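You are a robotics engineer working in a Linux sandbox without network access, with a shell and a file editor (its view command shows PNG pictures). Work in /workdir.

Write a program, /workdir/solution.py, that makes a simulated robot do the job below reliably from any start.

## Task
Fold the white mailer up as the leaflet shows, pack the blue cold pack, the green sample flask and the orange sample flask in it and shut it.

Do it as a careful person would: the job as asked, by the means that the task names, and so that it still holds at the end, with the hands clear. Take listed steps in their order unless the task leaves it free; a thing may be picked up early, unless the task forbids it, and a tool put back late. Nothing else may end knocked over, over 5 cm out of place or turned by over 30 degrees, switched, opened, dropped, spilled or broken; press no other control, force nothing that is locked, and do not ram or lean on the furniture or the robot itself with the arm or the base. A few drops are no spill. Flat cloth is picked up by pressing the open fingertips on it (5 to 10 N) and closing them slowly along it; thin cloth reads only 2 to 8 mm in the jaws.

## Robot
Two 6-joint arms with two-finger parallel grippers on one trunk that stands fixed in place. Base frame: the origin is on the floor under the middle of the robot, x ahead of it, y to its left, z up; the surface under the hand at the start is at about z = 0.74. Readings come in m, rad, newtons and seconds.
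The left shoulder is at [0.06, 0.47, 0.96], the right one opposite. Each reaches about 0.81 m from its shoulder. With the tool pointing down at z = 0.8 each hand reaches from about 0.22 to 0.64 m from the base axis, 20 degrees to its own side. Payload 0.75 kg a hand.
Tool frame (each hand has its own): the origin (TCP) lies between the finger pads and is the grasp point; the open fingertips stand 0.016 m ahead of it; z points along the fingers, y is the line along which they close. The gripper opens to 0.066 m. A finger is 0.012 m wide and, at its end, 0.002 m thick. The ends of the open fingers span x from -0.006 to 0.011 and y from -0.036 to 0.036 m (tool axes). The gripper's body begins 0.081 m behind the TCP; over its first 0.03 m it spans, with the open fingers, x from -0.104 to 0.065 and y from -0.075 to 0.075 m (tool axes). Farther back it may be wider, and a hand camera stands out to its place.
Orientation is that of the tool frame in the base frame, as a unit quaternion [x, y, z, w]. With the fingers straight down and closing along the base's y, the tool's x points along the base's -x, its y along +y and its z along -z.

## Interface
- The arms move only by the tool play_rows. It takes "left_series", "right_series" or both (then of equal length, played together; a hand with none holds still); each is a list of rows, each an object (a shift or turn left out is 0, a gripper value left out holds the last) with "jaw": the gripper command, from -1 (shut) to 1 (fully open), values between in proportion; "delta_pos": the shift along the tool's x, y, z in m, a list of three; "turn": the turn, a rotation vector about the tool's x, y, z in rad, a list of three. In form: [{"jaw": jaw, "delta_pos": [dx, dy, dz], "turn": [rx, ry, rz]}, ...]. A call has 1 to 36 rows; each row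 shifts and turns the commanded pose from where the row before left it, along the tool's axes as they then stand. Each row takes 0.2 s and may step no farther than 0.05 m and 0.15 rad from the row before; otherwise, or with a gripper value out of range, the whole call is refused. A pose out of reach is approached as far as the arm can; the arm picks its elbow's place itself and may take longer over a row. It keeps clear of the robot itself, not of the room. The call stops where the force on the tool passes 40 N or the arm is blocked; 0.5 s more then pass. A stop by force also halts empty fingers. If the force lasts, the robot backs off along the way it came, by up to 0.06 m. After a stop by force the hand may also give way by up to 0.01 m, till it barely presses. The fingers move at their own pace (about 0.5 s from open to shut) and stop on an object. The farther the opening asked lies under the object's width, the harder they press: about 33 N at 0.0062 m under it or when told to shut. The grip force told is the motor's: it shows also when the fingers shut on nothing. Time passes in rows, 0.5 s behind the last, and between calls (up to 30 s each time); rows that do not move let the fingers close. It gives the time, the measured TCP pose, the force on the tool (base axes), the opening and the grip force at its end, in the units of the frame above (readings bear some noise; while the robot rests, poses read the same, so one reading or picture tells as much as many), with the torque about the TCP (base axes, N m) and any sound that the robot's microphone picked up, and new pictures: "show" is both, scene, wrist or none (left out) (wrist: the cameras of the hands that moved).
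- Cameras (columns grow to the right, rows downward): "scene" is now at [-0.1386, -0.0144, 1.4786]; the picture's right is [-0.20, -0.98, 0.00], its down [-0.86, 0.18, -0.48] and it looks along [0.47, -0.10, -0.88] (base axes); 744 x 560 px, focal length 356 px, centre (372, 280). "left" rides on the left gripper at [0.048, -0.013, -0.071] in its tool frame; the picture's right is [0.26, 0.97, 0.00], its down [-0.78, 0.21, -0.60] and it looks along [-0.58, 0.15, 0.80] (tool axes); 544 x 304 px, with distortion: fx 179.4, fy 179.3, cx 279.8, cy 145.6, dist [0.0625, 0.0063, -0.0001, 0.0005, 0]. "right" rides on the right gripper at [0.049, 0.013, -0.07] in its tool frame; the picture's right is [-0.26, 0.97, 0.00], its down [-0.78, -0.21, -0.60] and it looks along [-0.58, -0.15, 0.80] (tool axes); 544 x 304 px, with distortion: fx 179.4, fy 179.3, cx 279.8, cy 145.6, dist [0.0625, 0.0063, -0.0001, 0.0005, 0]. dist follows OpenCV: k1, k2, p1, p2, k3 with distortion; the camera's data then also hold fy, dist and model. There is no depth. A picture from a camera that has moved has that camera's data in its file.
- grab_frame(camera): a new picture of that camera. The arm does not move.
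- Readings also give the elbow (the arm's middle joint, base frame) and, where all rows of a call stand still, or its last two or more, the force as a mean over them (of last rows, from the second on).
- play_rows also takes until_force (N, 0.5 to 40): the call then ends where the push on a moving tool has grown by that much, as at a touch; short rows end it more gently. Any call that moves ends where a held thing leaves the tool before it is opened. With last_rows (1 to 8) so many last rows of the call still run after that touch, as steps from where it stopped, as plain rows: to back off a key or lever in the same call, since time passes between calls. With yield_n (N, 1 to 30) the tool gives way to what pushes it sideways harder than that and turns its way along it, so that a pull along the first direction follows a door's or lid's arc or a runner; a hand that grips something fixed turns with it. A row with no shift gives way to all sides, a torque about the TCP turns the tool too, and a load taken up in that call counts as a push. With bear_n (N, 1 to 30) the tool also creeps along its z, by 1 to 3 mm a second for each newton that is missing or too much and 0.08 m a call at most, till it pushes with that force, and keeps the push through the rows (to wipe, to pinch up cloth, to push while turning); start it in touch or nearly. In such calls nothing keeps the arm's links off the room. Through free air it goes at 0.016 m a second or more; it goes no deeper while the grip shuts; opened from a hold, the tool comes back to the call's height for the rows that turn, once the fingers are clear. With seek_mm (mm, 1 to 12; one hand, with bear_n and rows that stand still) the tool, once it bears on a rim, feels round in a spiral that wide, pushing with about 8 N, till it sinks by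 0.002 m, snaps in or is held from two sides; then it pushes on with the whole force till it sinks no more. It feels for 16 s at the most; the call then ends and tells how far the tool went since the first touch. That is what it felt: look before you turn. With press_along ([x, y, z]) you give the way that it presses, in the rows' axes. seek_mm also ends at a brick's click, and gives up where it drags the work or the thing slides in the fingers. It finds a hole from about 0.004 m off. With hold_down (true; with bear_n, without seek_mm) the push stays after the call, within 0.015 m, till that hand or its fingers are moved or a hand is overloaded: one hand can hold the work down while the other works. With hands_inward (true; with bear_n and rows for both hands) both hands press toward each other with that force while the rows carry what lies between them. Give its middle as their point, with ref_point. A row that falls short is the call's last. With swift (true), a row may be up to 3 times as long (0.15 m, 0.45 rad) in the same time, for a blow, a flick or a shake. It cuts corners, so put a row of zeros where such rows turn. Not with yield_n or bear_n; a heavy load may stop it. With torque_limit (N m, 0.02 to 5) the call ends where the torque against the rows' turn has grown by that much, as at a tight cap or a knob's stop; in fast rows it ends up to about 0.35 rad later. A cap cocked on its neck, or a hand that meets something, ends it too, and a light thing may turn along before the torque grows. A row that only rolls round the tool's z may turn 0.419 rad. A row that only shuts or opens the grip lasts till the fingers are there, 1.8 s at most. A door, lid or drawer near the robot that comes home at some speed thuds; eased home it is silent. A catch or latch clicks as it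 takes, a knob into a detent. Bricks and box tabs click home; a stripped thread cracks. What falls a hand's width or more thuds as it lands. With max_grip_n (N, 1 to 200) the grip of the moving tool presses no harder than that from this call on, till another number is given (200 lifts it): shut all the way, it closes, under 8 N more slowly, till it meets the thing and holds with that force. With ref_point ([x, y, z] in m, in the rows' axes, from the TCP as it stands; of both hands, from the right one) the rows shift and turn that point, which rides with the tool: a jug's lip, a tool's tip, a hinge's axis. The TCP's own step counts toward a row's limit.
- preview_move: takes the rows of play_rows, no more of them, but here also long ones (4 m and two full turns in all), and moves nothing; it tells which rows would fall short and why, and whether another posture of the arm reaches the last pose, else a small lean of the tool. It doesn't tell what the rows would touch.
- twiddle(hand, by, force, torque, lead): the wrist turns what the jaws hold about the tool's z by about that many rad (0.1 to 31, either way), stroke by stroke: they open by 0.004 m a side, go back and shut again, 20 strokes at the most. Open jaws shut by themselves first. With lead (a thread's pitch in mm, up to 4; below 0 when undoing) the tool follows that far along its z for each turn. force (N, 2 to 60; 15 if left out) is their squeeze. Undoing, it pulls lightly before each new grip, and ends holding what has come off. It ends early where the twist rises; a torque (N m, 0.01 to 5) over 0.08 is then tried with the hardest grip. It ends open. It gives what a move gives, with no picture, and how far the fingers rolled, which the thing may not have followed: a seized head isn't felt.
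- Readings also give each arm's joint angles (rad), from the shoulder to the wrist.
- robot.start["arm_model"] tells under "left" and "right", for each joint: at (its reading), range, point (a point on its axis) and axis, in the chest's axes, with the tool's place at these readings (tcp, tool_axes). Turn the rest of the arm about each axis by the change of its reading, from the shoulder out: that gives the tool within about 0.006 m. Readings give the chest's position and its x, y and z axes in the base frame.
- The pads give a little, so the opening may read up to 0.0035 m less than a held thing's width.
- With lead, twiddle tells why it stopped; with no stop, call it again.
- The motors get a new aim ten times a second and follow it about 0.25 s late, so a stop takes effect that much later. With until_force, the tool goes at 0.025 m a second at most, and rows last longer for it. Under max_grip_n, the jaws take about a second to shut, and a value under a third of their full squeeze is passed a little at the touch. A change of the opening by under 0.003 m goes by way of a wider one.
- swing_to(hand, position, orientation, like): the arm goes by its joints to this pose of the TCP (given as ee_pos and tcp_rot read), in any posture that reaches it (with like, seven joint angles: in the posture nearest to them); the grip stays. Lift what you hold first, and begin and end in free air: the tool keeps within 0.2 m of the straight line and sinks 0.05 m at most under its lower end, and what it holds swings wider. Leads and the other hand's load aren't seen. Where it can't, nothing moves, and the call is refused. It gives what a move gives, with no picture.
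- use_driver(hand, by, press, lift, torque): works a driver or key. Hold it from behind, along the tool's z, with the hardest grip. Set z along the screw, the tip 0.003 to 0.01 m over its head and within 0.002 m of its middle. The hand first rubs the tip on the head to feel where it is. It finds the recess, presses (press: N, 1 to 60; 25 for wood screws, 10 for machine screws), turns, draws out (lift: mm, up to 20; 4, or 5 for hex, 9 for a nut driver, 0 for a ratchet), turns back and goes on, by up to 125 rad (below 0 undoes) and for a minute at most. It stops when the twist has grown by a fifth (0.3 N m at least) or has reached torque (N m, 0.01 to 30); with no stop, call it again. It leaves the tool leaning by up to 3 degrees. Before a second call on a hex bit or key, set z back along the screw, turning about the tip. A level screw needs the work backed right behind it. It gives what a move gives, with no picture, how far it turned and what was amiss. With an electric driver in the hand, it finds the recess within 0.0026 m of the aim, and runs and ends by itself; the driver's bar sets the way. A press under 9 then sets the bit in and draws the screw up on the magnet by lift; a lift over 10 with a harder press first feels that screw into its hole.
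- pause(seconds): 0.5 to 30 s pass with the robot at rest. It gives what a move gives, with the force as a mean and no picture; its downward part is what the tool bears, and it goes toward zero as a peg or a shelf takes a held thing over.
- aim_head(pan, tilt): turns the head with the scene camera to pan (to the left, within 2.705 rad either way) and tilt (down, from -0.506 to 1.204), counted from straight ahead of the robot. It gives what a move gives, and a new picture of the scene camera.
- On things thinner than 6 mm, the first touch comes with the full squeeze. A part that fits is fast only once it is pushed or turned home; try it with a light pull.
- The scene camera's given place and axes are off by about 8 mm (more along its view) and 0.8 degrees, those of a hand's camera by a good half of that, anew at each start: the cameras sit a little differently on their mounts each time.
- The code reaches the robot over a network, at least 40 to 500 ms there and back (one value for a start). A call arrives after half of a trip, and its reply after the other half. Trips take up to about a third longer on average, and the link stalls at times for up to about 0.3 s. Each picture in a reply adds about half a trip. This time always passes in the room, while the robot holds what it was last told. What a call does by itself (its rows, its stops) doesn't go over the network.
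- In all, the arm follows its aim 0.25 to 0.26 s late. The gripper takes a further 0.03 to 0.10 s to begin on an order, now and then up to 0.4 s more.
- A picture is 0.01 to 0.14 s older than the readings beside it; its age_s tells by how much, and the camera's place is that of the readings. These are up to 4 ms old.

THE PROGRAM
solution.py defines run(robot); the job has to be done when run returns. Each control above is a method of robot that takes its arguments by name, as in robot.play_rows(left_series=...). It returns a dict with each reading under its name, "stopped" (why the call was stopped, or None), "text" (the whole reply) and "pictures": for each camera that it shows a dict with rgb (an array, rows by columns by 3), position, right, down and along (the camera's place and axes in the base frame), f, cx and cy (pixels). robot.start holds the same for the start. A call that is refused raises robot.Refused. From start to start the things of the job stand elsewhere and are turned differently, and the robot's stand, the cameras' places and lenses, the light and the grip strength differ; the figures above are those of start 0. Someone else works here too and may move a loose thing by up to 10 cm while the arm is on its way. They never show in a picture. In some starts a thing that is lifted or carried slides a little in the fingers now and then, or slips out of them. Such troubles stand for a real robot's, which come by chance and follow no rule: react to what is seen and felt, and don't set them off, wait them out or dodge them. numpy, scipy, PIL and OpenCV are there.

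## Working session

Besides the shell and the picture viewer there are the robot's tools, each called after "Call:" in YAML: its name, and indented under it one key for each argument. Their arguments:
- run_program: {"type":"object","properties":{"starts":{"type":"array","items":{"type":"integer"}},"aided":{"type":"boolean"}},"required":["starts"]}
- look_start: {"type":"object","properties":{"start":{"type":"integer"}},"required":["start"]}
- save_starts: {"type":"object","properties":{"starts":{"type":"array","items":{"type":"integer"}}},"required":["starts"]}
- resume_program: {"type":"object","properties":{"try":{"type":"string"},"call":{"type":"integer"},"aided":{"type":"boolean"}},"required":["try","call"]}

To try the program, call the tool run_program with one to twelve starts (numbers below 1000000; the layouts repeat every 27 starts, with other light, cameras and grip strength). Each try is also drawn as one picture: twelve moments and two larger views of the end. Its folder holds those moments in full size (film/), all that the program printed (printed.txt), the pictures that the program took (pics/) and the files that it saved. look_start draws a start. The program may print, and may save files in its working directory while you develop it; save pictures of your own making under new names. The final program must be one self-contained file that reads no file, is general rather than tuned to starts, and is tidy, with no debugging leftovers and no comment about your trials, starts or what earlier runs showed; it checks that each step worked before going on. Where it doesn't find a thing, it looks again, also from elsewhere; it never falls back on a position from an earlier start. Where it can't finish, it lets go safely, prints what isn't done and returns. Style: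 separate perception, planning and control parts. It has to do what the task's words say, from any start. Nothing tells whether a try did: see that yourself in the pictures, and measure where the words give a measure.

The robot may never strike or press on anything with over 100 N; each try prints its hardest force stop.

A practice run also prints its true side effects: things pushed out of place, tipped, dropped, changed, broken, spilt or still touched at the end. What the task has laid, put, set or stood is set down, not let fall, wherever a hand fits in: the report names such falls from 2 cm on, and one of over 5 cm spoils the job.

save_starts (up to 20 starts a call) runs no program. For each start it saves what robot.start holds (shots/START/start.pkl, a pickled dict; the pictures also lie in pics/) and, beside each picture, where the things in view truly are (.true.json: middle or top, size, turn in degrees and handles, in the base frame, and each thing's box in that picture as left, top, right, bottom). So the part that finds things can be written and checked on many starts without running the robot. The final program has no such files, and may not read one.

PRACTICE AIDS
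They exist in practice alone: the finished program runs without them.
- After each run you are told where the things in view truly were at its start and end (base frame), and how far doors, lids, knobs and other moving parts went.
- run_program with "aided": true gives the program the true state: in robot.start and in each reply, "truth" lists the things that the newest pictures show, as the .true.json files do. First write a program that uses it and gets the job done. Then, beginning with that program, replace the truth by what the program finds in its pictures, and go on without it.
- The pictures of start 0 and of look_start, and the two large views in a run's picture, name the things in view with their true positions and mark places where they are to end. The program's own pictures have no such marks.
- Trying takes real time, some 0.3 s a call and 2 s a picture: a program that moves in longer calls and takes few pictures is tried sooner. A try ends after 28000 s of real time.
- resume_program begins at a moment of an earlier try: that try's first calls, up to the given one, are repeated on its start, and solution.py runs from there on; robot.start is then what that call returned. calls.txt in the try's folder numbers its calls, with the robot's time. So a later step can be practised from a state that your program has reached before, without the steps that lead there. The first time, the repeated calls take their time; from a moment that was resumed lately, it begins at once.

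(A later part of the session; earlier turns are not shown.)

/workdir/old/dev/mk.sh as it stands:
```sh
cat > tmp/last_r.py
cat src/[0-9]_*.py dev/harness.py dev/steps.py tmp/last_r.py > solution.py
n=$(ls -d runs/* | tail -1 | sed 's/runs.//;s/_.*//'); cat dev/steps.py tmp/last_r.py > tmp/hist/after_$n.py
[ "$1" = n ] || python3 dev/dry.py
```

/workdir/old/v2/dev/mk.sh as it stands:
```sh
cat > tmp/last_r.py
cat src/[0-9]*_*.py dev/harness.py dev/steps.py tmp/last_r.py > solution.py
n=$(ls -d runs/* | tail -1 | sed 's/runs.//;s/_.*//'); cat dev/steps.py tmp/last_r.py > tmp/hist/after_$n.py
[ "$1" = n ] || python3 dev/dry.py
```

```bash
cd /workdir && for s in 64 72 65 67; do echo "== $s"; awk '/step 2/,/step 3/' runs/116_start$s/log.txt | grep -v "route " | cut -c1-175 | sed -n '8,34p'; done
```

```text
== 64
 #53 draw_along>press_on L6 [30 206 3] e[0 1 0] F[-7 10 13] w0.0 
 #54 draw_along>press_on L1 [30 205 3] e[0 0 0] F[-8 12 11] w0.0 
 #55 bring_blank>draw_along L8 [19 213 2] e[6 4 -1] F[8 -11 1] w0.0 R8 [55 -11 2] e[-2 1 -1] F[-8 -2 9] w66.0 
L #56 t83 take_handle>bring_blank>draw_along (287 -206 -13.2) err (-0 0 -0.0) mis 0.0 |
 #57 bring_blank>draw_along L8 [12 203 2] e[1 3 -1] F[-5 8 2] w0.0 R8 [52 -21 2] e[-1 0 -1] F[-8 -3 7] w66.0 
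L #58 t85 take_handle>bring_blank>draw_along (296 -211 -9.5) err (0 0 -0.0) mis 0.001 |
 #59 bring_blank>draw_along L8 [16 204 2] e[6 4 -1] F[7 -9 1] w0.0 R8 [50 -22 2] e[-1 0 -1] F[-8 -4 6] w65.8 
L #60 t88 take_handle>bring_blank>draw_along (300 -213 -8.2) err (-0 0 0.3) mis 0.001 |
 #61 bring_blank>press_on R8 [18 -23 2] e[3 -3 -1] F[5 2 14] w66.0 
 #62 take_handle>bring_blank L3 [11 202 36] e[1 1 -7] F[-1 1 -6] w0.0 
L #63 t92 take_handle>bring_blank (300 -213 -8.1) err (-0 0 0.1) mis 0.0 |
 #64 bend_left_end>travel L3 [3 224 42] e[3 1 -4] F[7 -13 -4] w66.0 
 #65 bend_left_end>feel_table L2 [2 222 13] e[2 -1 1] F[1 -1 3] w66.0 
 #66 bend_left_end>feel_table L2 [0 223 6] e[0 0 0] F[1 -1 7] w66.0 
 #67 take_handle>bend_left_end L3 [-2 215 6] e[-2 -1 0] F[-6 24 9] w66.1 R3 [17 -23 2] e[2 -3 -1] F[2 -6 14] w65.8 
 #68 take_handle>bend_left_end L3 [-5 212 9] e[-5 -1 -12] F[2 -1 1] w66.1 R3 [16 -21 2] e[1 -1 -1] F[-3 -2 2] w65.8  !! stopped in row 3 (right hand): the force on the tool pa
T #68 TROUBLE take_handle>bend_left_end: a move was stopped in row 3 (right hand): the force on the tool passed its limit at 40 N (the readings are from after the stop); the c
 #69 stand_clear>let_go L5 [-4 225 63] e[-1 2 -5] F[7 -12 -4] w66.1 
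 #70 rest>travel L7 [-43 414 218] e[-4 3 -2] F[7 -8 0] w66.1 
 #71 stand_clear>let_go R5 [15 -23 58] e[-1 -2 -4] F[0 0 -5] w65.9 
 #72 rest>travel R11 [91 -226 208] e[-2 1 -2] F[0 0 -6] w65.9 
L #73 t106  (299 -216 -7.3) err (-0 1 -0.2) Lo=0/nan Lt=-1/nan Li=1/-0 mis 0.001 |
L #74 t106 take_handle>bring_blank>draw_along (299 -216 -7.3) err (-0 1 -0.2) mis 0.001 |
 #75 draw_along>travel R12 [15 -22 57] e[0 -2 -3] F[2 0 4] w65.9 
 #76 draw_along>travel L8 [27 206 56] e[-3 1 -4] F[-8 14 2] w0.0 
L #77 t112 take_handle>bring_blank>draw_along (299 -216 -7.2) err (-0 0 0.0) mis 0.001 |
 #78 draw_along>press_on R6 [15 -22 2] e[0 -2 -1] F[2 1 14] w65.6 
== 72
 #55 bring_blank>draw_along L8 [78 177 2] e[-11 1 -1] F[-13 14 13] w0.1 R8 [17 -38 2] e[4 -2 -1] F[4 3 3] w66.0 
L #56 t105 take_handle>bring_blank>draw_along (302 -213 1.0) err (0 -1 -0.1) mis 0.0 |
 #57 bring_blank>draw_along L8 [70 188 2] e[-11 -3 -1] F[-14 15 13] w0.1 R8 [17 -27 2] e[5 -3 -1] F[5 3 2] w65.8 
L #58 t108 take_handle>bring_blank>draw_along (305 -216 -5.2) err (0 -1 -0.1) mis 0.0 |
 #59 bring_blank>press_on R8 [18 -22 2] e[3 -2 -1] F[-6 -3 12] w66.2 
 #60 bring_blank>press_on R1 [18 -22 2] e[3 -2 -1] F[-5 -4 15] w66.2 
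 #61 take_handle>bring_blank L3 [58 205 40] e[2 4 -3] F[8 -12 -3] w0.1 
L #62 t115 take_handle>bring_blank (305 -216 -5.4) err (0 -0 -0.2) mis 0.0 |
 #63 bend_left_end>travel L3 [2 226 42] e[2 3 -4] F[9 -11 -4] w66.0 
 #64 bend_left_end>feel_table L2 [1 225 13] e[1 2 1] F[-2 3 3] w66.0 
 #65 bend_left_end>feel_table L1 [-1 223 10] e[-1 0 -2] F[-7 10 3] w66.0 
 #66 bend_left_end>feel_table L2 [-1 222 5] e[-1 -1 -1] F[-7 10 7] w66.0 
 #67 take_handle>bend_left_end L3 [-3 214 5] e[-3 -2 0] F[-3 22 12] w66.1 R3 [18 -21 2] e[3 -1 -1] F[-3 -8 22] w66.2 
 #68 take_handle>bend_left_end L3 [-4 212 8] e[-4 -1 -13] F[3 -5 0] w66.0 R3 [19 -21 2] e[4 -1 -1] F[1 0 2] w66.2  !! stopped in row 3 (right hand): the force on the tool pass
T #68 TROUBLE take_handle>bend_left_end: a move was stopped in row 3 (right hand): the force on the tool passed its limit at 40 N (the readings are from after the stop); the c
 #69 stand_clear>let_go L4 [-2 224 61] e[0 1 -5] F[4 -8 -4] w66.0 
 #70 rest>travel L7 [-28 416 219] e[-3 1 -1] F[5 -7 0] w66.0 
 #71 stand_clear>let_go R5 [18 -22 58] e[-1 -1 -4] F[-1 -1 -6] w66.2 
 #72 rest>travel R11 [71 -230 208] e[-5 -2 -2] F[0 -2 -4] w66.2 
L #73 t133  (307 -219 -5.0) err (1 -0 -0.2) Lo=-0/nan Lt=1/nan Li=0/0 mis 0.0 |
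L #74 t133 take_handle>bring_blank>draw_along (307 -219 -5.0) err (0 -0 -0.1) mis 0.0 |
 #75 draw_along>travel R12 [14 -21 59] e[-1 -1 -1] F[1 0 3] w66.2 
 #76 draw_along>travel L8 [27 208 56] e[-3 3 -4] F[-8 14 2] w0.0 
L #77 t141 take_handle>bring_blank>draw_along (307 -219 -5.0) err (1 -1 -0.2) mis 0.0 |
 #78 draw_along>press_on R6 [16 -20 2] e[1 0 -1] F[1 3 11] w66.1 
 #79 draw_along>press_on L6 [29 206 2] e[-1 1 -1] F[3 -6 13] w0.0 
 #80 draw_along>press_on L1 [29 206 2] e[-1 1 -1] F[0 -1 12] w0.0 
== 65
 #53 bring_blank>draw_along L8 [95 173 2] e[-12 -1 -1] F[-12 13 14] w0.2 R8 [29 -38 2] e[-2 1 -1] F[-5 1 11] w66.1 
L #54 t85 take_handle>bring_blank>draw_along (298 -211 -0.7) err (-0 -0 0.5) mis 0.0 |
 #55 bring_blank>draw_along L8 [66 189 2] e[-12 -4 -1] F[-14 15 16] w0.2 R8 [22 -28 3] e[0 -2 0] F[-3 -3 14] w66.1 
L #56 t87 take_handle>bring_blank>draw_along (305 -214 -4.5) err (0 0 0.4) mis 0.0 |
 #57 bring_blank>press_on R7 [17 -21 3] e[2 -1 0] F[2 1 10] w65.6 
 #58 bring_blank>press_on R1 [17 -21 3] e[2 -1 0] F[-2 -3 16] w65.6 
 #59 take_handle>bring_blank L3 [56 202 35] e[-1 2 -8] F[-1 0 -5] w0.2 
L #60 t92 take_handle>bring_blank (306 -215 -4.8) err (0 0 0.3) mis 0.0 |
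 #61 bend_left_end>travel L3 [0 223 43] e[0 0 -3] F[8 -11 -5] w65.9 
 #62 bend_left_end>feel_table L2 [0 222 13] e[0 -1 1] F[2 -2 2] w65.9 
 #63 bend_left_end>feel_table L2 [0 223 5] e[0 0 -1] F[2 -2 8] w65.4 
 #64 take_handle>bend_left_end L3 [-2 215 6] e[-2 -1 1] F[-3 21 11] w65.9 R3 [16 -20 3] e[2 -1 0] F[2 -5 18] w65.5 
 #65 take_handle>bend_left_end L3 [-3 214 11] e[-3 1 -10] F[5 10 -6] w65.9 R3 [16 -20 3] e[2 -1 0] F[2 -12 22] w65.7 
 #66 take_handle>bend_left_end L3 [-2 206 41] e[-2 3 -4] F[-1 19 1] w65.9 R3 [16 -20 3] e[2 -1 0] F[2 -12 21] w65.6 
 #67 take_handle>bend_left_end L3 [-3 182 69] e[-3 -9 7] F[-6 18 8] w65.9 R3 [16 -20 3] e[2 -1 0] F[2 -12 22] w65.7 
 #68 take_handle>bend_left_end L2 [-1 201 68] e[-1 0 -5] F[8 -14 -4] w65.3 R2 [16 -20 3] e[2 -1 0] F[2 0 20] w65.9 
L #69 t102 take_handle>bend_left_end (306 -215 -4.7) err (-0 0 0.5) Li=17/19 mis 0.0 |
 #70 take_handle>feel_table L3 [-1 227 19] e[-1 -1 -2] F[7 -9 -6] w65.3 
 #71 take_handle>feel_table L2 [0 228 16] e[0 0 1] F[1 0 8] w65.1 
 #72 take_handle L2 [-2 216 16] e[-2 -1 0] F[-4 10 8] w65.8 
 #73 take_handle L2 [-5 209 32] e[-5 -7 1] F[8 -8 -6] w65.8 
 #74 take_handle L2 [-3 206 39] e[-3 -4 3] F[1 -2 3] w65.8 
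 #75 take_handle>pinch L4 [-1 207 38] e[-1 -3 2] F[1 -2 1] w1.9 
 #76 take_handle>let_go R5 [13 -21 81] e[-1 -2 -2] F[-1 0 -5] w65.9 
S ck#77 t113 real 108 step 3: fold up the back wall
== 67
 #60 bring_blank>draw_along L8 [41 226 2] e[-8 -6 -1] F[0 -6 4] w0.1 R8 [22 -1 2] e[4 -9 -1] F[-4 -10 18] w66.1 
L #61 t88 take_handle>bring_blank>draw_along (303 -224 -3.0) err (-0 -0 0.2) mis 0.0 |
 #62 bring_blank>press_on R7 [17 -22 2] e[2 -2 -1] F[3 2 13] w66.1 
 #63 bring_blank>press_on R1 [17 -22 2] e[2 -2 -1] F[-2 -2 15] w65.7 
 #64 take_handle>bring_blank L3 [42 218 37] e[2 4 -6] F[2 -3 -4] w0.1 
L #65 t92 take_handle>bring_blank (304 -223 -3.1) err (-0 -1 0.3) mis 0.0 |
 #66 bend_left_end>travel L3 [1 224 41] e[1 1 -5] F[8 -11 -4] w65.8 
 #67 bend_left_end>feel_table L2 [1 222 12] e[1 -1 0] F[0 -1 2] w65.8 
 #68 bend_left_end>feel_table L2 [1 223 5] e[1 0 -1] F[-1 2 8] w65.7 
 #69 take_handle>bend_left_end L3 [-2 214 5] e[-2 -2 0] F[-7 26 13] w65.9 R3 [17 -24 1] e[2 -3 -2] F[-1 -8 17] w66.0 
 #70 take_handle>bend_left_end L3 [-3 214 10] e[-3 1 -11] F[4 10 -6] w65.9 R3 [17 -23 2] e[2 -2 -1] F[0 -11 19] w66.1 
 #71 take_handle>bend_left_end L3 [-3 207 40] e[-3 4 -5] F[-3 21 2] w65.9 R3 [17 -23 2] e[2 -2 -1] F[1 -11 18] w66.1 
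 #72 take_handle>bend_left_end L3 [-4 183 69] e[-4 -8 8] F[-5 16 6] w65.8 R3 [17 -23 2] e[2 -2 -1] F[0 -11 19] w66.1 
 #73 take_handle>bend_left_end L2 [1 199 69] e[1 -2 -3] F[7 -13 -4] w65.8 R2 [17 -22 2] e[2 -1 -1] F[0 3 17] w66.1 
L #74 t101 take_handle>bend_left_end (303 -223 -2.8) err (-0 -0 0.3) Li=17/18 mis 0.0 |
 #75 take_handle>feel_table L3 [1 228 19] e[1 0 -2] F[5 -9 -6] w65.8 
 #76 take_handle>feel_table L1 [1 228 22] e[1 0 1] F[6 -7 -6] w65.8 
 #77 take_handle>feel_table L2 [1 228 17] e[1 0 2] F[1 0 3] w65.8 
 #78 take_handle>feel_table L1 [1 230 15] e[1 2 0] F[0 0 7] w65.1 
 #79 take_handle L2 [1 225 15] e[1 8 0] F[-5 19 16] w65.7 
 #80 take_handle L2 [-7 211 34] e[-7 -5 3] F[6 -8 -6] w65.7 
 #81 take_handle L2 [-3 208 41] e[-3 -2 5] F[1 -3 3] w65.7 
 #82 take_handle>pinch L4 [-3 209 39] e[-3 -1 3] F[2 -4 1] w2.0 
 #83 take_handle>let_go R5 [17 -22 82] e[2 -1 -1] F[0 0 -4] w66.1 
S ck#84 t112 real 94 step 3: fold up the back wall
```

```bash
cd /workdir && for n in $(seq 95 116); do tot=$(ls -d runs/${n}_* 2>/dev/null | wc -l); b=$(grep -l "bend_left_end" runs/${n}_*/log.txt 2>/dev/null | wc -l); k=$(grep -l "bend_left_end.*passed its limit" runs/${n}_*/log.txt 2>/dev/null | xargs -r -n1 dirname | xargs -r -n1 basename | tr '\n' ' '); echo "$n total $tot withbend $b stops: $k"; done; grep -h "bend_left_end L.*passed its limit" -B1 runs/*/log.txt | cut -c1-330 | tail -30; cat dev/mk.sh; ls dev runs/115_start1003
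```

```text
95 total 0 withbend 0 stops: 
96 total 0 withbend 0 stops: 
97 total 0 withbend 0 stops: 
98 total 0 withbend 0 stops: 
99 total 0 withbend 0 stops: 
100 total 8 withbend 0 stops: 
101 total 4 withbend 0 stops: 
102 total 8 withbend 0 stops: 
103 total 1 withbend 0 stops: 
104 total 1 withbend 0 stops: 
105 total 6 withbend 0 stops: 
106 total 8 withbend 0 stops: 
107 total 12 withbend 0 stops: 
108 total 6 withbend 6 stops: 
109 total 4 withbend 4 stops: 109_start25 
110 total 10 withbend 10 stops: 110_start34 110_start36 110_start39 
111 total 4 withbend 4 stops: 
112 total 4 withbend 4 stops: 112_start34 
113 total 4 withbend 4 stops: 
114 total 4 withbend 4 stops: 
115 total 4 withbend 0 stops: 
116 total 12 withbend 12 stops: 116_start64 116_start72 
 #69 take_handle>bend_left_end L3 [-1 213 11] e[-11 -4 -10] F[2 9 -7] w66.0 R3 [37 -13 2] e[-1 1 -1] F[-2 -11 15] w65.9 (304 -219 1.5) Lo=2
 #70 take_handle>bend_left_end L3 [-2 212 28] e[-14 0 -14] F[2 -4 2] w65.9 R3 [36 -3 2] e[1 3 -1] F[-3 -1 2] w66.2 (307 -228 3.0) !! stopped in row 3 (right hand): the force on the tool passed its limit at 40 N (the readings are from after the
--
 #80 take_handle>bend_left_end L3 [-15 201 25] e[-15 1 -18] F[-3 19 -3] w66.3 R3 [52 -17 2] e[3 2 -1] F[-1 -12 17] w66.0 
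 #81 take_handle>bend_left_end L3 [-14 197 28] e[-14 13 -26] F[6 -11 -2] w66.2 R3 [52 -15 2] e[3 4 -1] F[1 1 1] w66.1  !! stopped in row 2 (right hand): the force on the tool passed its limit at 40 N (the readings are from after the
--
 #68 take_handle>bend_left_end L3 [-10 210 29] e[-10 7 -15] F[-3 21 -3] w66.1 R3 [11 -21 2] e[0 -4 -1] F[6 -11 19] w66.2 
 #69 take_handle>bend_left_end L3 [-10 205 39] e[-10 16 -20] F[3 -6 -1] w66.0 R3 [11 -21 2] e[0 -4 -1] F[0 -1 1] w66.1  !! stopped in row 3 (left hand): the force on the tool passed its limit at 40 N (the readings are from after the 
--
 #62 take_handle>bend_left_end L3 [-8 214 11] e[-8 0 -10] F[2 10 -6] w66.4 R3 [21 -19 2] e[-1 -2 -1] F[-5 -14 17] w65.9 
 #63 take_handle>bend_left_end L3 [-12 207 20] e[-12 4 -24] F[0 -2 3] w65.7 R3 [23 -16 2] e[1 1 -1] F[3 2 1] w66.0  !! stopped in row 3 (right hand): the force on the tool passed its limit at 40 N (the readings are from after the
--
 #86 take_handle>bend_left_end L3 [-9 211 31] e[-9 6 -15] F[-3 19 -2] w66.4 R3 [15 -12 2] e[1 1 -1] F[0 -14 13] w66.1 
 #87 take_handle>bend_left_end L3 [-9 208 39] e[-9 18 -22] F[1 -2 2] w66.3 R3 [14 -12 3] e[0 1 0] F[0 0 1] w65.7  !! stopped in row 3 (right hand): the force on the tool passed its limit at 40 N (the readings are from after the
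--
 #78 take_handle>bend_left_end L3 [1 215 5] e[1 -1 0] F[-7 28 16] w66.1 R3 [46 -22 2] e[0 -1 -1] F[-8 -8 16] w65.5 
 #79 take_handle>bend_left_end L3 [-6 207 7] e[-6 -7 -14] F[2 -2 0] w66.0 R3 [48 -21 2] e[2 0 -1] F[1 0 0] w66.1  !! stopped in row 3 (right hand): the force on the tool passed its limit at 40 N (the readings are from after the
--
 #67 take_handle>bend_left_end L3 [-2 215 6] e[-2 -1 0] F[-6 24 9] w66.1 R3 [17 -23 2] e[2 -3 -1] F[2 -6 14] w65.8 
 #68 take_handle>bend_left_end L3 [-5 212 9] e[-5 -1 -12] F[2 -1 1] w66.1 R3 [16 -21 2] e[1 -1 -1] F[-3 -2 2] w65.8  !! stopped in row 3 (right hand): the force on the tool passed its limit at 40 N (the readings are from after the
--
 #67 take_handle>bend_left_end L3 [-3 214 5] e[-3 -2 0] F[-3 22 12] w66.1 R3 [18 -21 2] e[3 -1 -1] F[-3 -8 22] w66.2 
 #68 take_handle>bend_left_end L3 [-4 212 8] e[-4 -1 -13] F[3 -5 0] w66.0 R3 [19 -21 2] e[4 -1 -1] F[1 0 2] w66.2  !! stopped in row 3 (right hand): the force on the tool passed its limit at 40 N (the readings are from after the
# usage: sh dev/mk.sh "args of dev()"   |  sh dev/mk.sh final
cd /workdir
if [ "$1" = final ]; then cat src/[0-9]*_*.py > solution.py; else
cat src/[0-9]*_*.py dev/h2.py > solution.py; printf "def run(robot): dev(robot,$1)\n" >> solution.py; fi
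n=$(ls -d runs/* | tail -1 | sed 's/runs.//;s/_.*//'); cp solution.py tmp/hist/sol_after_$n.py; python3 -m py_compile solution.py
dev:
design.py
dry.py
exp_lib.py
fingfit.py
flatfit.py
h2.py
harness.py
hd.sh
items.py
kin.py
l.sh
layouts.pkl
lib.py
lib0.py
mis.py
mk.sh
mont.py
off.py
pan.py
relook.py
seg.sh
sheet.py
shots.py
steps.py
w.sh

runs/115_start1003:
calls.txt
film
film.png
pics
printed.txt
solution.py
```

```bash
cd /workdir && grep -h "passed its limit" runs/1[01][0-9]_*/log.txt | grep -v "^T" | awk '{print $2}' | sort | uniq -c | sort -rn; grep -n -i "limit\|stop" runs/115_start1003/calls.txt | cut -c1-250 | head; head -5 runs/115_start1003/calls.txt | cut -c1-200
```

```text
      8 take_handle>bend_left_end
      4 fold_left_wall>roll_wall
      2 take_handle>flick_left_end
      2 shut
      1 take_handle>pinch
      1 fold_right_wall>roll_wall
      1 fold_back>take_handle
      1 fold_back>crease_back
1 2.0 s play_rows
2 3.3 s play_rows
3 3.4 s grab_frame
4 3.6 s grab_frame
5 6.5 s play_rows
```

```bash
cd /workdir && grep -h "passed its limit" runs/*/log.txt | grep -v "^T" | sed -E 's/^ *#[0-9]+ ([^ ]+).*limit at ([0-9]+) N.*/\1 \2/' | cut -c1-80 | sort | uniq -c | sort -k3 -n | tail -30; cat dev/h2.py; sed -n 1,99p src/3_kin.py
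```

```text
      1 top stopped in row 10 (right hand): the force on the tool passed its limit at 48
      1 top stopped in row 10 (right hand): the force on the tool passed its limit at 50
      1 top stopped in row 10 (right hand): the force on the tool passed its limit at 74
      1 125 40
      1 20 40
      1 fold_back>crease_back 40
      1 fold_back>take_handle 40
      1 fold_right_wall>roll_wall 40
      1 take_handle>pinch 40
      2 at 40
      2 shut 40
      2 take_handle>flick_left_end 40
      3 fold_left_wall>roll_wall 40
      8 take_handle>bend_left_end 40
      1 fold_left_wall>roll_wall 43
      1 fold_right_wall>roll_wall 46
      1 off 49


# ------------------------------------------------------------------ dev harness
import sys, os, pickle, time, glob, traceback
np.set_printoptions(precision=1, suppress=True, linewidth=220)
SHORT={'front wall':'F','back wall':'B','left front ear':'LFe','right front ear':'RFe','left back ear':'LBe','right back ear':'RBe','left outer wall':'Lo','left wall top':'Lt','left inner wall':'Li','right outer wall':'Ro','right wall top':'Rt','right inner wall':'Ri','lid':'lid','left lid wing':'Lw','right lid wing':'Rw','tuck flap':'flap'}
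LONG={'F':'front','B':'back','LFe':'left front ear','RFe':'right front ear','LBe':'left back ear','RBe':'right back ear','Lo':'left outer','Lt':'left top','Li':'left inner','Ro':'right outer','Rt':'right top','Ri':'right inner','lid':'lid','Lw':'left wing','Rw':'right wing','flap':'flap'}
ABBR={v:k for k,v in LONG.items()}; ABBR['floor']='tip'
PIV={'left outer wall':(0,93),'right outer wall':(0,-93),'back wall':(59,0),'front wall':(-59,0)}
def tplace(r):
    T={t['name']:t for t in r.get('truth',[])}
    if 'white mailer' not in T: return None
    m=T['white mailer']; A=[(0,0)]; B=[m['centre'][:2]]
    for k,v in PIV.items():
        if 'white mailer '+k in T: A.append(v); B.append(T['white mailer '+k]['pivot'][:2])
    A=np.array(A)*MM; B=np.array(B); a=A-A.mean(0); b=B-B.mean(0)
    yaw=np.degrees(np.arctan2((a[:,0]*b[:,1]-a[:,1]*b[:,0]).sum(),(a*b).sum())) if len(A)>2 else wrap(m['yaw']+90)
    return np.r_[B.mean(0)-turn(Z,yaw)[:2,:2]@A.mean(0),yaw]
def tang(r):
    T={t['name']:t for t in r.get('truth',[])}
    return {v:T['white mailer '+k]['now'] for k,v in SHORT.items() if 'white mailer '+k in T}
def pl(p): return '-' if p is None else f'({p[0]*1e3:.0f} {p[1]*1e3:.0f} {p[2]:.1f})'
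class H: inject=(); job=None; n=0; last={}; t=0; out=None; gauge=None; watch=(); stage=''; t0=time.time(); px=None
def log(*a): print(*a,file=H.out,flush=True)
def gauged(p):
    if p is None or H.gauge is None: return p
    T=H.gauge@on_table(p); return np.r_[T[:2,3],bearing(T[:,0])]
def where(depth=2):
    fs=[f for f in traceback.extract_stack()[:-1] if f.name in JOBFN]
    return '>'.join(f.name for f in fs[-depth:])
def tstr(r):
    p=tplace(r); T={t['name']:t for t in r.get('truth',[])}
    return pl(gauged(p))+(f" tilt {T['white mailer']['tilt']}" if p is not None and T['white mailer']['tilt']>1 else '')+''.join(f' {k}={v:.0f}' for k,v in tang(r).items() if abs(v)>=1.5)
class Proxy:
    def __init__(s,robot): s._r=robot; s.start=robot.start; s.Refused=robot.Refused
    def __getattr__(s,name):
        f=getattr(s._r,name)
        def call(**k):
            job=H.job; w=where(); watch=name=='play_rows' and any(x in where(9).split('>') for x in H.watch)
            r=f(**k,**({'show':'scene'} if watch else {})); H.n+=1; H.last=r; H.t=r.get('time_s',H.t)
            if name=='play_rows' and job:
                o=f"  #{H.n} {w}"; P=gauged(tplace(r)) if watch else None
                if P is None and job.mailer: P=job.place
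                inb=(lambda p:(carry(inverse(on_table(P)),p)*1e3).round().astype(int)) if P is not None else (lambda p:((p-TABLE*Z)*1e3).round().astype(int))
                for h,a in job.arms.items():
                    if h+'_series' in k:
                        a.take(r); o+=f" {h[0].upper()}{len(k[h+'_series'])} {inb(a.tip)} e{inb(a.tip)-inb(carry(a.goal,TIP))} F{a.force.round().astype(int)} w{a.width:.1f}"
                    elif np.linalg.norm(r[h+'_ft_force'])>22 and watch: o+=f" ({h[0]}F{np.round(r[h+'_ft_force']).astype(int)})"
                extra=[l[:150] for l in r['text'].split('\n') if any(x in l for x in ('heard','out of reach'))]
                if r.get('stopped'): extra.append(r['stopped'][:110])
                log(re.sub(' +',' ',o).replace('[ ','['),tstr(r) if watch else '',*(['!!']+extra if extra else []))
            if r.get('pictures') and job:
                for c,p in r['pictures'].items():
                    pose=job.rig.scene_pose if c=='scene' else job.arms[c].pose@job.rig.mounts[c]
                    pickle.dump(dict(n=H.n,cam=c,pic=p,pose=pose,truth=r.get('truth'),arms={h:(a.pose,a.width*MM,a.q) for h,a in job.arms.items()},gauge=H.gauge,
                        mailer=job.mailer and (job.place,job.mailer.folds)),open(f'shot{H.n:03d}_{c}.pkl','wb'))
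            if name=='play_rows':
                for inj in H.inject:
                    if inj[0] in where(9).split('>') and (len(inj)<3 or inj[2] in where(9)):
                        inj[1]-=1
                        if inj[1]==0:
                            for a in job.arms.values(): a.take(r)
                            job.right.holds=job.right.holds and (job.right.holds if len(inj)<4 else 'x'); log(f'T #{H.n} INJECTED',where(4)); raise Trouble('injected')
            return r
        return call
JOBFN={k for c in (Bench,Job) for k in vars(c)}-{'run','attempt','__init__'}
class Pk(pickle.Pickler):
    def persistent_id(s,o):
        if isinstance(o,Proxy): return 'robot'
        if isinstance(o,Item): return 'item:'+o.name
        if isinstance(o,type) and globals().get(o.__name__) is o and o.__module__==Job.__module__: return 'cls:'+o.__name__
class Up(pickle.Unpickler):
    def persistent_load(s,i):
        return H.px if i=='robot' else globals()[i[4:]] if i[:4]=='cls:' else next(x for x in ITEMS if x.name==i[5:])
def checkpoint(job,index):
    r=job.rig.robot.pause(seconds=.5)
    with open(f'ck{H.n:03d}.pkl','wb') as f: Pk(f).dump(dict(job=job,index=index,n=H.n,gauge=H.gauge))
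    pickle.dump(np.r_[r['left_ee_pos'],r['right_ee_pos'],r['time_s']*1e-4],open(f'key{H.n:03d}.pkl','wb'))
def _wrap(cls,name):
    def deco(g):
        f=getattr(cls,name); setattr(cls,name,lambda s,*a,**k: g(f,s,*a,**k))
    return deco
@_wrap(Tracker,'locate')
def _(f,s,*a):
    r=f(s,*a); H.misfits=getattr(H,'misfits',[])+[round(r[1],3)]; return r
@_wrap(Bench,'look')
def _(f,job,doubts=(),*a,**k):
    H.misfits=[]
    try: f(job,doubts,*a,**k)
    finally:
        p=gauged(tplace(H.last)); A=tang(H.last)
        log(f'L #{H.n} t{H.t:.0f} {where(3).replace(">look","")}',pl(job.place),'err',pl(None if p is None else job.place-p),*[f"{ABBR[c]}={job.mailer.folds[c]:.0f}/{A.get(ABBR[c],np.nan):.0f}" for c in dict(doubts)],'mis',*H.misfits,'|',
            *[f'{k}={v:.0f}' for k,v in A.items() if LONG[k] not in dict(doubts) and abs(v-job.mailer.folds[LONG[k]])>4])
_spot=spot_item
def spot_item(view,palette,item,*a):
    r=_spot(view,palette,item,*a); t=[t for t in H.last.get('truth',[]) if t['name'] in item.name]; p=gauged([*t[0]['centre'][:2],t[0]['yaw']]) if t else None
    log(f'I #{H.n}',item.name.split()[1],list(H.last.get('pictures',[])),pl(r),'true',pl(p),t[0]['tilt'] if t else ''); return r
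_require=require
def require(c,complaint):
    if not c: log(f'T #{H.n} TROUBLE {where(4)}: {complaint}')
    _require(c,complaint)
@_wrap(Space,'route')
def _(f,s,pose):
    t=time.time(); r=f(s,pose); qs=[s.arm.goal_q]+r; ends=[(at[:3,3],s._rooms(at)) for at in (s.arm.goal,pose)]; lack=max(s._lack(a,b,ends) for a,b in zip(qs,qs[1:]))
    if lack>.004 or len(r)>1: log(('R ' if lack>.01 else '  ')+f'route {where()} {s.arm.hand} legs {len(r)} lack {lack*1e3:.0f} ends {[round(e[1][0]*1e3) for e in ends]} {time.time()-t:.1f}s')
    return r
def layout(s):
    p=tplace(s)
    if p is None: return None
    return min((np.linalg.norm(p[:2]-q[:2]),n) for n,q in pickle.load(open('/workdir/dev/layouts.pkl','rb')).items())[1]
def dev(robot,stop=None,watch=(),tries=5,n=None,inject={}):
    H.out=open('log.txt','w'); H.px=Proxy(robot); H.watch=watch; first=0; s=robot.start
    if s['time_s']>5:
        key=np.r_[s['left_ee_pos'],s['right_ee_pos'],s['time_s']*1e-4]
        d,f=min((np.linalg.norm(pickle.load(open(f,'rb'))-key),f) for f in glob.glob('/workdir/runs/*/key*.pkl'))
        ck=Up(open(f.replace('key','ck'),'rb')).load(); job,first,H.n,H.gauge=ck['job'],ck['index'],ck['n'],ck['gauge']; log('S resumed',f,round(d,4)); job.__dict__.setdefault('last_seen',job.mailer)
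        for a in job.arms.values(): a.take(s)
    else: job=Job(H.px)
    H.inject=[list(i) for i in inject.get(layout(s) if s['time_s']<5 else None,inject.get('all',()))]
    H.job=job; steps=job.steps(); stop=first+n if n else stop
    for i,(name,step) in list(enumerate(steps))[first:stop]:
        if i>first: checkpoint(job,i)
        log(f'S ck#{H.n} t{H.t:.0f} real {time.time()-H.t0:.0f} step {i}: {name}')
        count=[0]
        def once():
            count[0]+=1
            if count[0]>tries: raise StopIteration
            try: return step()
            except (ArithmeticError,ValueError,cv2.error): log('T NUMERIC',traceback.format_exc()); raise
        try: c=job.attempt(once)
        except StopIteration: c='gave up'
        except Exception: log('T CRASH',traceback.format_exc()); return
        if i==0 and not c and tplace(H.last) is not None: H.gauge=on_table(job.place)@inverse(on_table(tplace(H.last))); log('S blank',pl(job.place),'true',pl(tplace(H.last)))
        if c: log('T FAILED',name,c); print('FAILED',name,c); return
    if stop: checkpoint(job,stop)
    job.rig.view('scene'); log(f'S END ck#{H.n-1} t{H.t:.0f} real {time.time()-H.t0:.0f}',tstr(H.last))


# ----------------------------------------------------------------------------------------
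# Kinematics
# ----------------------------------------------------------------------------------------

def block(xs, ys, depths):
    """The corners of a block in the tool's frame, given in mm and by depth behind the fingertips."""
    return np.array([[x, y, 17 - depth] for x in xs for y in ys for depth in depths]) * MM


FINGER = np.vstack([block((-1, 9), (0, 2.4), [0]), block((-27, 27), (0, 28), [64, 89])])
HAND_PARTS = [block((-23, 23), (-75, 75), (89, 117)), block((40, 63), (-25, 25), (87, 107)),
              block((-120, -23), (-25, 25), (107, 152)), block((-32, 32), (-32, 32), (117, 240))]


def hand_parts(pose, width):
    """The corners of the convex parts of a hand whose jaws are so many mm apart."""
    finger = FINGER + max(width, 0) * MM / 2 * Y
    return [carry(pose, part) for part in (finger, finger * [1, -1, 1], *HAND_PARTS)]


class Chain:
    """One arm's joints, and how far its hand truly lies from where the motors read it."""

    JOINTS = [0, 1, 3, 4, 5, 6]
    # Spread of the errors: joint zeros, shoulder shift, tool shift and tool turn.
    ERROR_SPREAD = np.r_[0.03, 0.01, 0.01, 0.05, 0.035, 0.04, [0.003] * 3, [0.0012] * 3, 0.004, 0.004, 0.01]

    def __init__(self, start, hand):
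        model, chest = start["arm_model"][hand], np.array(start["chest position"])
        self.zero = np.array(model["at"])[self.JOINTS]
        self.limits = np.array(model["range"])[self.JOINTS]
        self.points = np.array(model["point"])[self.JOINTS] + chest
        self.axes = unit(np.array(model["axis"])[self.JOINTS])
        axes = Rotation.from_matrix(np.array(model["tool_axes"]).T).as_matrix()
        self.tool = frame(model["tcp"] + chest, axes)
        self.shoulder = self.points[1]
        self.error = np.zeros(len(self.ERROR_SPREAD))

    def links(self, q):
        """The read pose of the tool at joint angles q, its Jacobian and the joints' places."""
        rotation, shift = np.eye(3), np.zeros(3)
        axes, points = np.empty((6, 3)), np.empty((6, 3))
        for i in range(6):
            axes[i], points[i] = rotation @ self.axes[i], rotation @ self.points[i] + shift
            rotation = rotation @ from_rotvec(self.axes[i] * (q[i] - self.zero[i]))
            shift = points[i] - rotation @ self.points[i]
        pose = frame(shift, rotation) @ self.tool
        return pose, np.vstack([np.cross(axes, pose[:3, 3] - points).T, axes.T]), points

    def read_pose(self, q):
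        return self.links(q)[0]

    def true_pose(self, q, error=None):
        error = self.error if error is None else error
        return shifted(self.read_pose(q + error[:6]), error[6:9]) @ frame(error[9:12], from_rotvec(error[12:]))

    def parts(self, q, width):
        """The corners of convex bodies that cover the arm and its hand."""
        pose, points = self.true_pose(q), self.links(q + self.error[:6])[2]
        bones = [points[1], points[2], points[4], carry(pose, [0, 0, -0.16])]
        girth = 0.05 * np.vstack([np.eye(3), -np.eye(3), unit(block((-1, 1), (-1, 1), (16, 18)))])
        return hand_parts(pose, width) + [np.vstack([a + girth, b + girth]) for a, b in zip(bones, bones[1:])]

    def _solve(self, pose, q, offset):
        weights = np.array([1, 1, 1, 0.2, 0.2, 0.2])
        for _ in range(40):
            now, jacobian, _ = self.links(q + offset)
            miss = gap(now, pose) * weights
            if np.linalg.norm(miss) < 5e-5:
                break
            jacobian = jacobian * weights[:, None]
            step = jacobian.T @ np.linalg.solve(jacobian @ jacobian.T + 2e-5 * np.eye(6), miss)
            q = np.clip(q + step * min(1, 0.4 / abs(step).max()), self.limits[:, 0], self.limits[:, 1])
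        return q, np.linalg.norm(miss)

    def read_joints(self, pose, near):
        """The joint angles at which the motors read this pose."""
        return self._solve(pose, near, 0)[0]

    def joints(self, pose, near):
        """The joint angles that truly put the tool at this pose, and by how much they miss it."""
        error = self.error
        flange = shifted(pose @ inverse(frame(error[9:12], from_rotvec(error[12:]))), -error[6:9])
        return self._solve(flange, near, error[:6])

    def posture(self, pose):
        """The joint angles for a pose with the elbow up and the wrist bent down, or None."""
        reach = pose[:3, 3] - 0.2 * pose[:3, 2] - self.shoulder
        heading = np.arctan2(reach[1], reach[0])
        guess = np.array([heading * self.axes[0][2], 0.4, 1.3, 0, 1.4, 0])
        rest = self.read_pose(guess)[:3, :3]
        roll = rest.T @ pose[:3, :3]
        sense = self.axes[5] @ self.tool[:3, 2]
        guess[5] = np.clip(sense * np.arctan2(roll[1, 0] - roll[0, 1], roll[0, 0] + roll[1, 1]), -2.9, 2.9)
        q, miss = self.joints(pose, guess)
        roomy = min((q - self.limits[:, 0]).min(), (self.limits[:, 1] - q).min()) > 0.08
        return q if miss < 0.001 and roomy and q[2] > 0.25 and q[4] > 0.15 else None
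```

```bash
cd /workdir && cat src/1_model.py | sed -n 1,171p; cat tmp/ed.py; cat dev/dry.py | head -60
```

```text
# ----------------------------------------------------------------------------------------
# The mailer's model
# ----------------------------------------------------------------------------------------

CARD = 3 * MM

# The left half of the flat blank's outline as (u, v) in mm; None marks a slit between panels.
HALF_OUTLINE = [
    (316.5, 0), (316.5, 58), (314, 68), (308, 74), (299, 76.5), (249, 77.5), (249, 82), (241, 82),
    (220, 146.5), (185, 146.5), (172, 141), (160, 132), (150, 121), (143, 110), (138, 97), (136, 82), None,
    (131, 90), (131, 121), (117, 144.5), (66, 144.5), None,
    (60, 150), (60, 168), (56.5, 170), (56, 175), (53, 248.5),
    (-53, 248.5), (-56, 175), (-56.5, 170), (-60, 168), (-60, 150), None,
    (-66, 144.5), (-117, 144.5), (-131, 121), (-131, 90), (-134, 90), (-134, 15)]


def flat_polygon():
    half = np.array([corner for corner in HALF_OUTLINE if corner]) * MM
    return np.vstack([half, half[::-1] * [1, -1]])


def flat_edges(spacing=4):
    """Points along the flat blank's upper rim, with the rim's outward normals."""
    points, normals = [], []
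    for start, end in zip(HALF_OUTLINE, HALF_OUTLINE[1:]):
        if start is None or end is None or np.hypot(*np.subtract(end, start)) < 6:
            continue
        along = np.subtract(end, start)
        count = int(max(1, np.hypot(*along) // spacing))
        for share in (np.arange(count) + 0.5) / count:
            u, v = start + share * along
            for side in (1, -1):
                points.append([u * MM, side * v * MM, CARD - 0.2 * MM])
                normals.append(unit([along[1], -side * along[0], 0]))
    return np.array(points), np.array(normals)


def mirrored(corners):
    return corners + [(u, -v) for u, v in corners[::-1]]


def lay_out_panels():
    """Each panel's parent, its outline in the flat blank, and the way it extends from its crease.

    An outline begins and ends on the panel's crease. Parents come before their children.
    """
    panels = {"floor": (None, mirrored([(-59, 93), (59, 93)]), None),
              "front": ("floor", mirrored([(-59, 90), (-134, 90)]), -X),
              "back": ("floor", mirrored([(59, 90), (134, 90)]), X),
              "lid": ("back", mirrored([(134, 82), (249, 82)]), X),
              "flap": ("lid", mirrored([(249, 77.5), (299, 76.5), (308, 74), (314, 68), (316.5, 58)]), X)}
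    ear = [(62, 90), (62, 141), (66, 144.5), (117, 144.5), (131, 121), (131, 90)]
    wing = [(136, 82), (138, 97), (143, 110), (150, 121), (160, 132), (172, 141), (185, 146.5), (220, 146.5), (241, 82)]
    for side, sign in SIDES.items():
        for name, parent, outline in (
                ("front ear", "front", [(-u, v) for u, v in ear]), ("back ear", "back", ear), ("wing", "lid", wing),
                ("outer", "floor", [(-60, 93), (-60, 168), (60, 168), (60, 93)]),
                ("top", side + " outer", [(-56.5, 168), (-56, 175), (56, 175), (56.5, 168)]),
                ("inner", side + " top", [(-56, 175), (-53, 248.5), (53, 248.5), (56, 175)])):
            panels[f"{side} {name}"] = (parent, [(u, sign * v) for u, v in outline], sign * Y)
    return {name: (parent, np.array(outline) * MM, way) for name, (parent, outline, way) in panels.items()}


SIDES = {"left": 1, "right": -1}
PANELS = lay_out_panels()


def outward_normals(outline):
    normals = unit(np.roll(outline, -1, 0) - outline)[:, ::-1] * [1, -1]
    return normals * np.sign(((outline - outline.mean(0)) * normals).sum(1))[:, None]


NORMALS = {panel: outward_normals(outline) for panel, (_, outline, _) in PANELS.items()}


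def beyond_outline(panel, points):
    """How far points of the flat blank lie outside a panel's outline."""
    return (points[:, :2] @ NORMALS[panel].T - (PANELS[panel][1] * NORMALS[panel]).sum(1)).max(1)


def rim_points(panel, spacing=6 * MM):
    """Points along a panel's outline in the flat blank, with the outline's outward normals."""
    outline, points, normals = PANELS[panel][1], [], []
    for start, end, normal in zip(outline, np.roll(outline, -1, 0), NORMALS[panel]):
        count = int(np.linalg.norm(end - start) // spacing)
        points += [[*(start + (i + 0.5) / count * (end - start)), CARD / 2] for i in range(count)]
        normals += [[*normal, 0]] * count
    return np.array(points), np.array(normals)


RIMS = {panel: rim_points(panel) for panel in PANELS}


class Mailer:
    """The mailer's state: its place (x, y, yaw) on the table and how far each panel is folded up.

    The floor's own fold tells how far the blank has tipped backward about its back crease.
    """

    def __init__(self, place, folds=()):
        self.place = np.array(place, float)
        self.folds = {**dict.fromkeys(PANELS, 0.0), **dict(folds)}
        self._poses = {"floor": on_table(self.place) @ about(59 * MM * X, Y, self.folds["floor"])}

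    def with_folds(self, folds):
        return Mailer(self.place, {**self.folds, **folds})

    def at(self, place):
        return Mailer(place, self.folds)

    def pose(self, panel="floor"):
        """The pose that carries a panel's points from the flat blank to where they are."""
        if panel not in self._poses:
            parent, outline, way = PANELS[panel]
            crease = about(np.r_[outline[0], CARD / 2], np.array([way[1], -way[0], 0]), self.folds[panel])
            self._poses[panel] = self.pose(parent) @ crease
        return self._poses[panel]

    def corners(self, panel):
        outline = PANELS[panel][1]
        return carry(self.pose(panel), np.c_[outline, np.full(len(outline), CARD / 2)])

    def point(self, u, v, w=0, panel="floor"):
        """Where a point of a panel is, given in mm in the flat blank."""
        return carry(self.pose(panel), np.array([u, v, w]) * MM)

    def distance(self, panel, points):
        """About how far points are from a panel; negative inside it."""
        local = carry(inverse(self.pose(panel)), points)
        beside, above = beyond_outline(panel, local), abs(local[:, 2] - CARD / 2) - CARD / 2
        return np.hypot(np.maximum(beside, 0), np.maximum(above, 0)) + np.minimum(np.maximum(beside, above), 0)

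    def first_hits(self, eye, points):
        """Per point, how far along the ray from the eye to it a panel is first met: 1 is at the point."""
        nearest = np.full(len(points), np.inf)
        for panel in PANELS:
            to_panel = inverse(self.pose(panel))
            start = carry(to_panel, eye)
            rays = carry(to_panel, points) - start
            share = (CARD / 2 - start[2]) / (rays[:, 2] + 1e-12)
            hit = (share > 0) & (beyond_outline(panel, start + share[:, None] * rays) < 0)
            nearest = np.where(hit, np.minimum(nearest, share), nearest)
        return nearest


class Item:
    """A flat thing to pack: its sizes in mm, its hue and the least share of it that shows that hue.

    A place (x, y, yaw) of it gives its middle and the way of its length, toward the cap.
    """

    def __init__(self, name, length, width, height, cap, hue, least_colour):
        self.name, self.hue, self.least_colour = name, hue, least_colour
        self.length, self.width, self.height, self.cap = length * MM, width * MM, height * MM, cap * MM

    def __str__(self):
        return self.name

    def bodies(self, place, base=0.0):
        end = self.length / 2
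        blocks = [(-end, end - self.cap, self.width / 2), (end - self.cap, end, self.cap / 2)]
        return [carry(on_table(place), [[x, y, base + z] for x in (start, stop) for y in (-side, side)
                                        for z in (2 * MM, self.height - MM)]) for start, stop, side in blocks if side]


COLD_PACK = Item("the blue cold pack", 90, 55, 17, 0, (-0.86, 0.50), 0.6)
GREEN_FLASK = Item("the green sample flask", 82, 45, 18, 16, (-0.74, -0.67), 0.1)
ORANGE_FLASK = Item("the orange sample flask", 82, 45, 18, 16, (0.68, -0.73), 0.1)
ITEMS = (COLD_PACK, GREEN_FLASK, ORANGE_FLASK)
import re
def P(f): return f if '/' in f else f'/workdir/src/{f}.py'
def sub(f,a,b,n=1):
    f=P(f)
    s=open(f).read(); assert s.count(a)>=1,(f,a); assert n==0 or s.count(a)==n,(f,a,s.count(a)); open(f,'w').write(s.replace(a,b))
def cut(f,a,b,new):
    """replace from marker a up to (not including) marker b"""
    f=P(f); s=open(f).read(); i=s.index(a); j=len(s) if b is None else s.index(b,i+1); open(f,'w').write(s[:i]+new+s[j:])
"""kinematic dry run of the whole job with perception stubbed out: python3 dev/dry.py [start]"""
import sys,os,traceback,pickle,glob,json,numpy as np
D='/workdir/tmp/dry'+''.join(sys.argv[1:2]); os.makedirs(D,exist_ok=True); os.chdir(D)
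exec(compile(''.join(open(f).read() for f in sorted(glob.glob('/workdir/src/[0-9]*_*.py')))+open('/workdir/dev/h2.py').read(),'all','exec'),globals())
N=int(sys.argv[1]) if len(sys.argv)>1 else 13
S=pickle.load(open(f'/workdir/shots/{N}/start.pkl','rb')); TR={}
for f in glob.glob(f'/workdir/shots/{N}/pics/*.true.json'):
    j=json.load(open(f)); TR.update({t['name']:t for t in (j if isinstance(j,list) else next(v for v in j.values() if isinstance(v,list)))})
IT={i:next((np.r_[t['centre'][:2],t['yaw']] for n,t in TR.items() if n in i.name),np.array(d)) for i,d in zip(ITEMS,([.38,.09,0],[.53,0,30],[.5,-.44,60]))}
LOW=[]
class Fake:
    class Refused(Exception): pass
    start=S; t=0; w={'left':.066,'right':.066}
    def reply(s):
        r={'time_s':s.t,'stopped':None,'text':'click '*('lock_wall' in where(9))}
        for h,a in H.job.arms.items():
            P=a.chain.read_pose(a.goal_q); q=np.zeros(7); q[[0,1,3,4,5,6]]=a.goal_q
            r.update({h+'_ee_pos':P[:3,3],h+'_tcp_rot':Rotation.from_matrix(P[:3,:3]).as_quat(),h+'_joint angles':q,h+'_ft_force':-a.push,h+'_grip_width':s.w[h]})
        return r
    def play_rows(s,**k):
        for h in HANDS:
            for r in k.get(h+'_series',[]):
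                if 'jaw' in r: s.w[h]=(r['jaw']+1)*.033
        s.t+=.2*len(k.get('left_series') or k['right_series'])+.7; return s.reply()
    def pause(s,seconds): return s.reply()
    def grab_frame(s,camera): return {'pictures':{},'text':''}
_step=Arm._step
def step(a,q,jaw=None):
    lim=min((q-a.chain.limits[:,0]).min(),(a.chain.limits[:,1]-q).min())
    if abs(q[4])<.24 or lim<.06: log('X singular/limit',a.hand,where(),q.round(2).tolist())
    p=surface(hand_parts(a.chain.true_pose(q),a.width)); LOW.append((where(9),p[p[:,2]<TABLE+.026]))
    _step(a,q,jaw)
Arm._step=step
def survey(j): j.rest(j.left,j.right); j.mailer=Mailer(tplace({'truth':list(TR.values())})); j.tracker=1
Job.survey=survey; Bench.look=lambda j,*a,**k: None; Bench.check_grip=lambda *a: None
Rig.view=lambda *a: None; Bench.find=lambda j,i: IT[i]; shows_in_box=lambda *a: True; Bench.palettes=None
def spot_item(v,p,i): return IT[i]
_drag=Space.drag
def sdrag(s,a,b):
    H.poses=r=_drag(s,a,b); return r or None
Space.drag=sdrag
_conf=Bench.confirm
def conf(j,arm,item,place,pose):
    j.palettes=dict.fromkeys(HANDS); r=_conf(j,arm,item,place,pose)
    if where(1)=='drag': IT[item]=np.r_[carry(H.poses[1],TIP)[:2],place[2]]; log('I drag',item,arm.hand,pl(place),pl(IT[item]))
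    return r
Bench.confirm=conf
_bb=Job.bring_blank
def bb(j): _bb(j); j.expect(place=BACK_PLACE)
Job.bring_blank=bb
checkpoint=lambda *a: None
dev(Fake(),stop=int(sys.argv[2]) if len(sys.argv)>2 else None,tries=1); pickle.dump(LOW,open('low.pkl','wb'))
os.system("grep -E '^[A-Z]|^  [A-Z] ' log.txt | uniq -w 45 | cut -c1-170")
```

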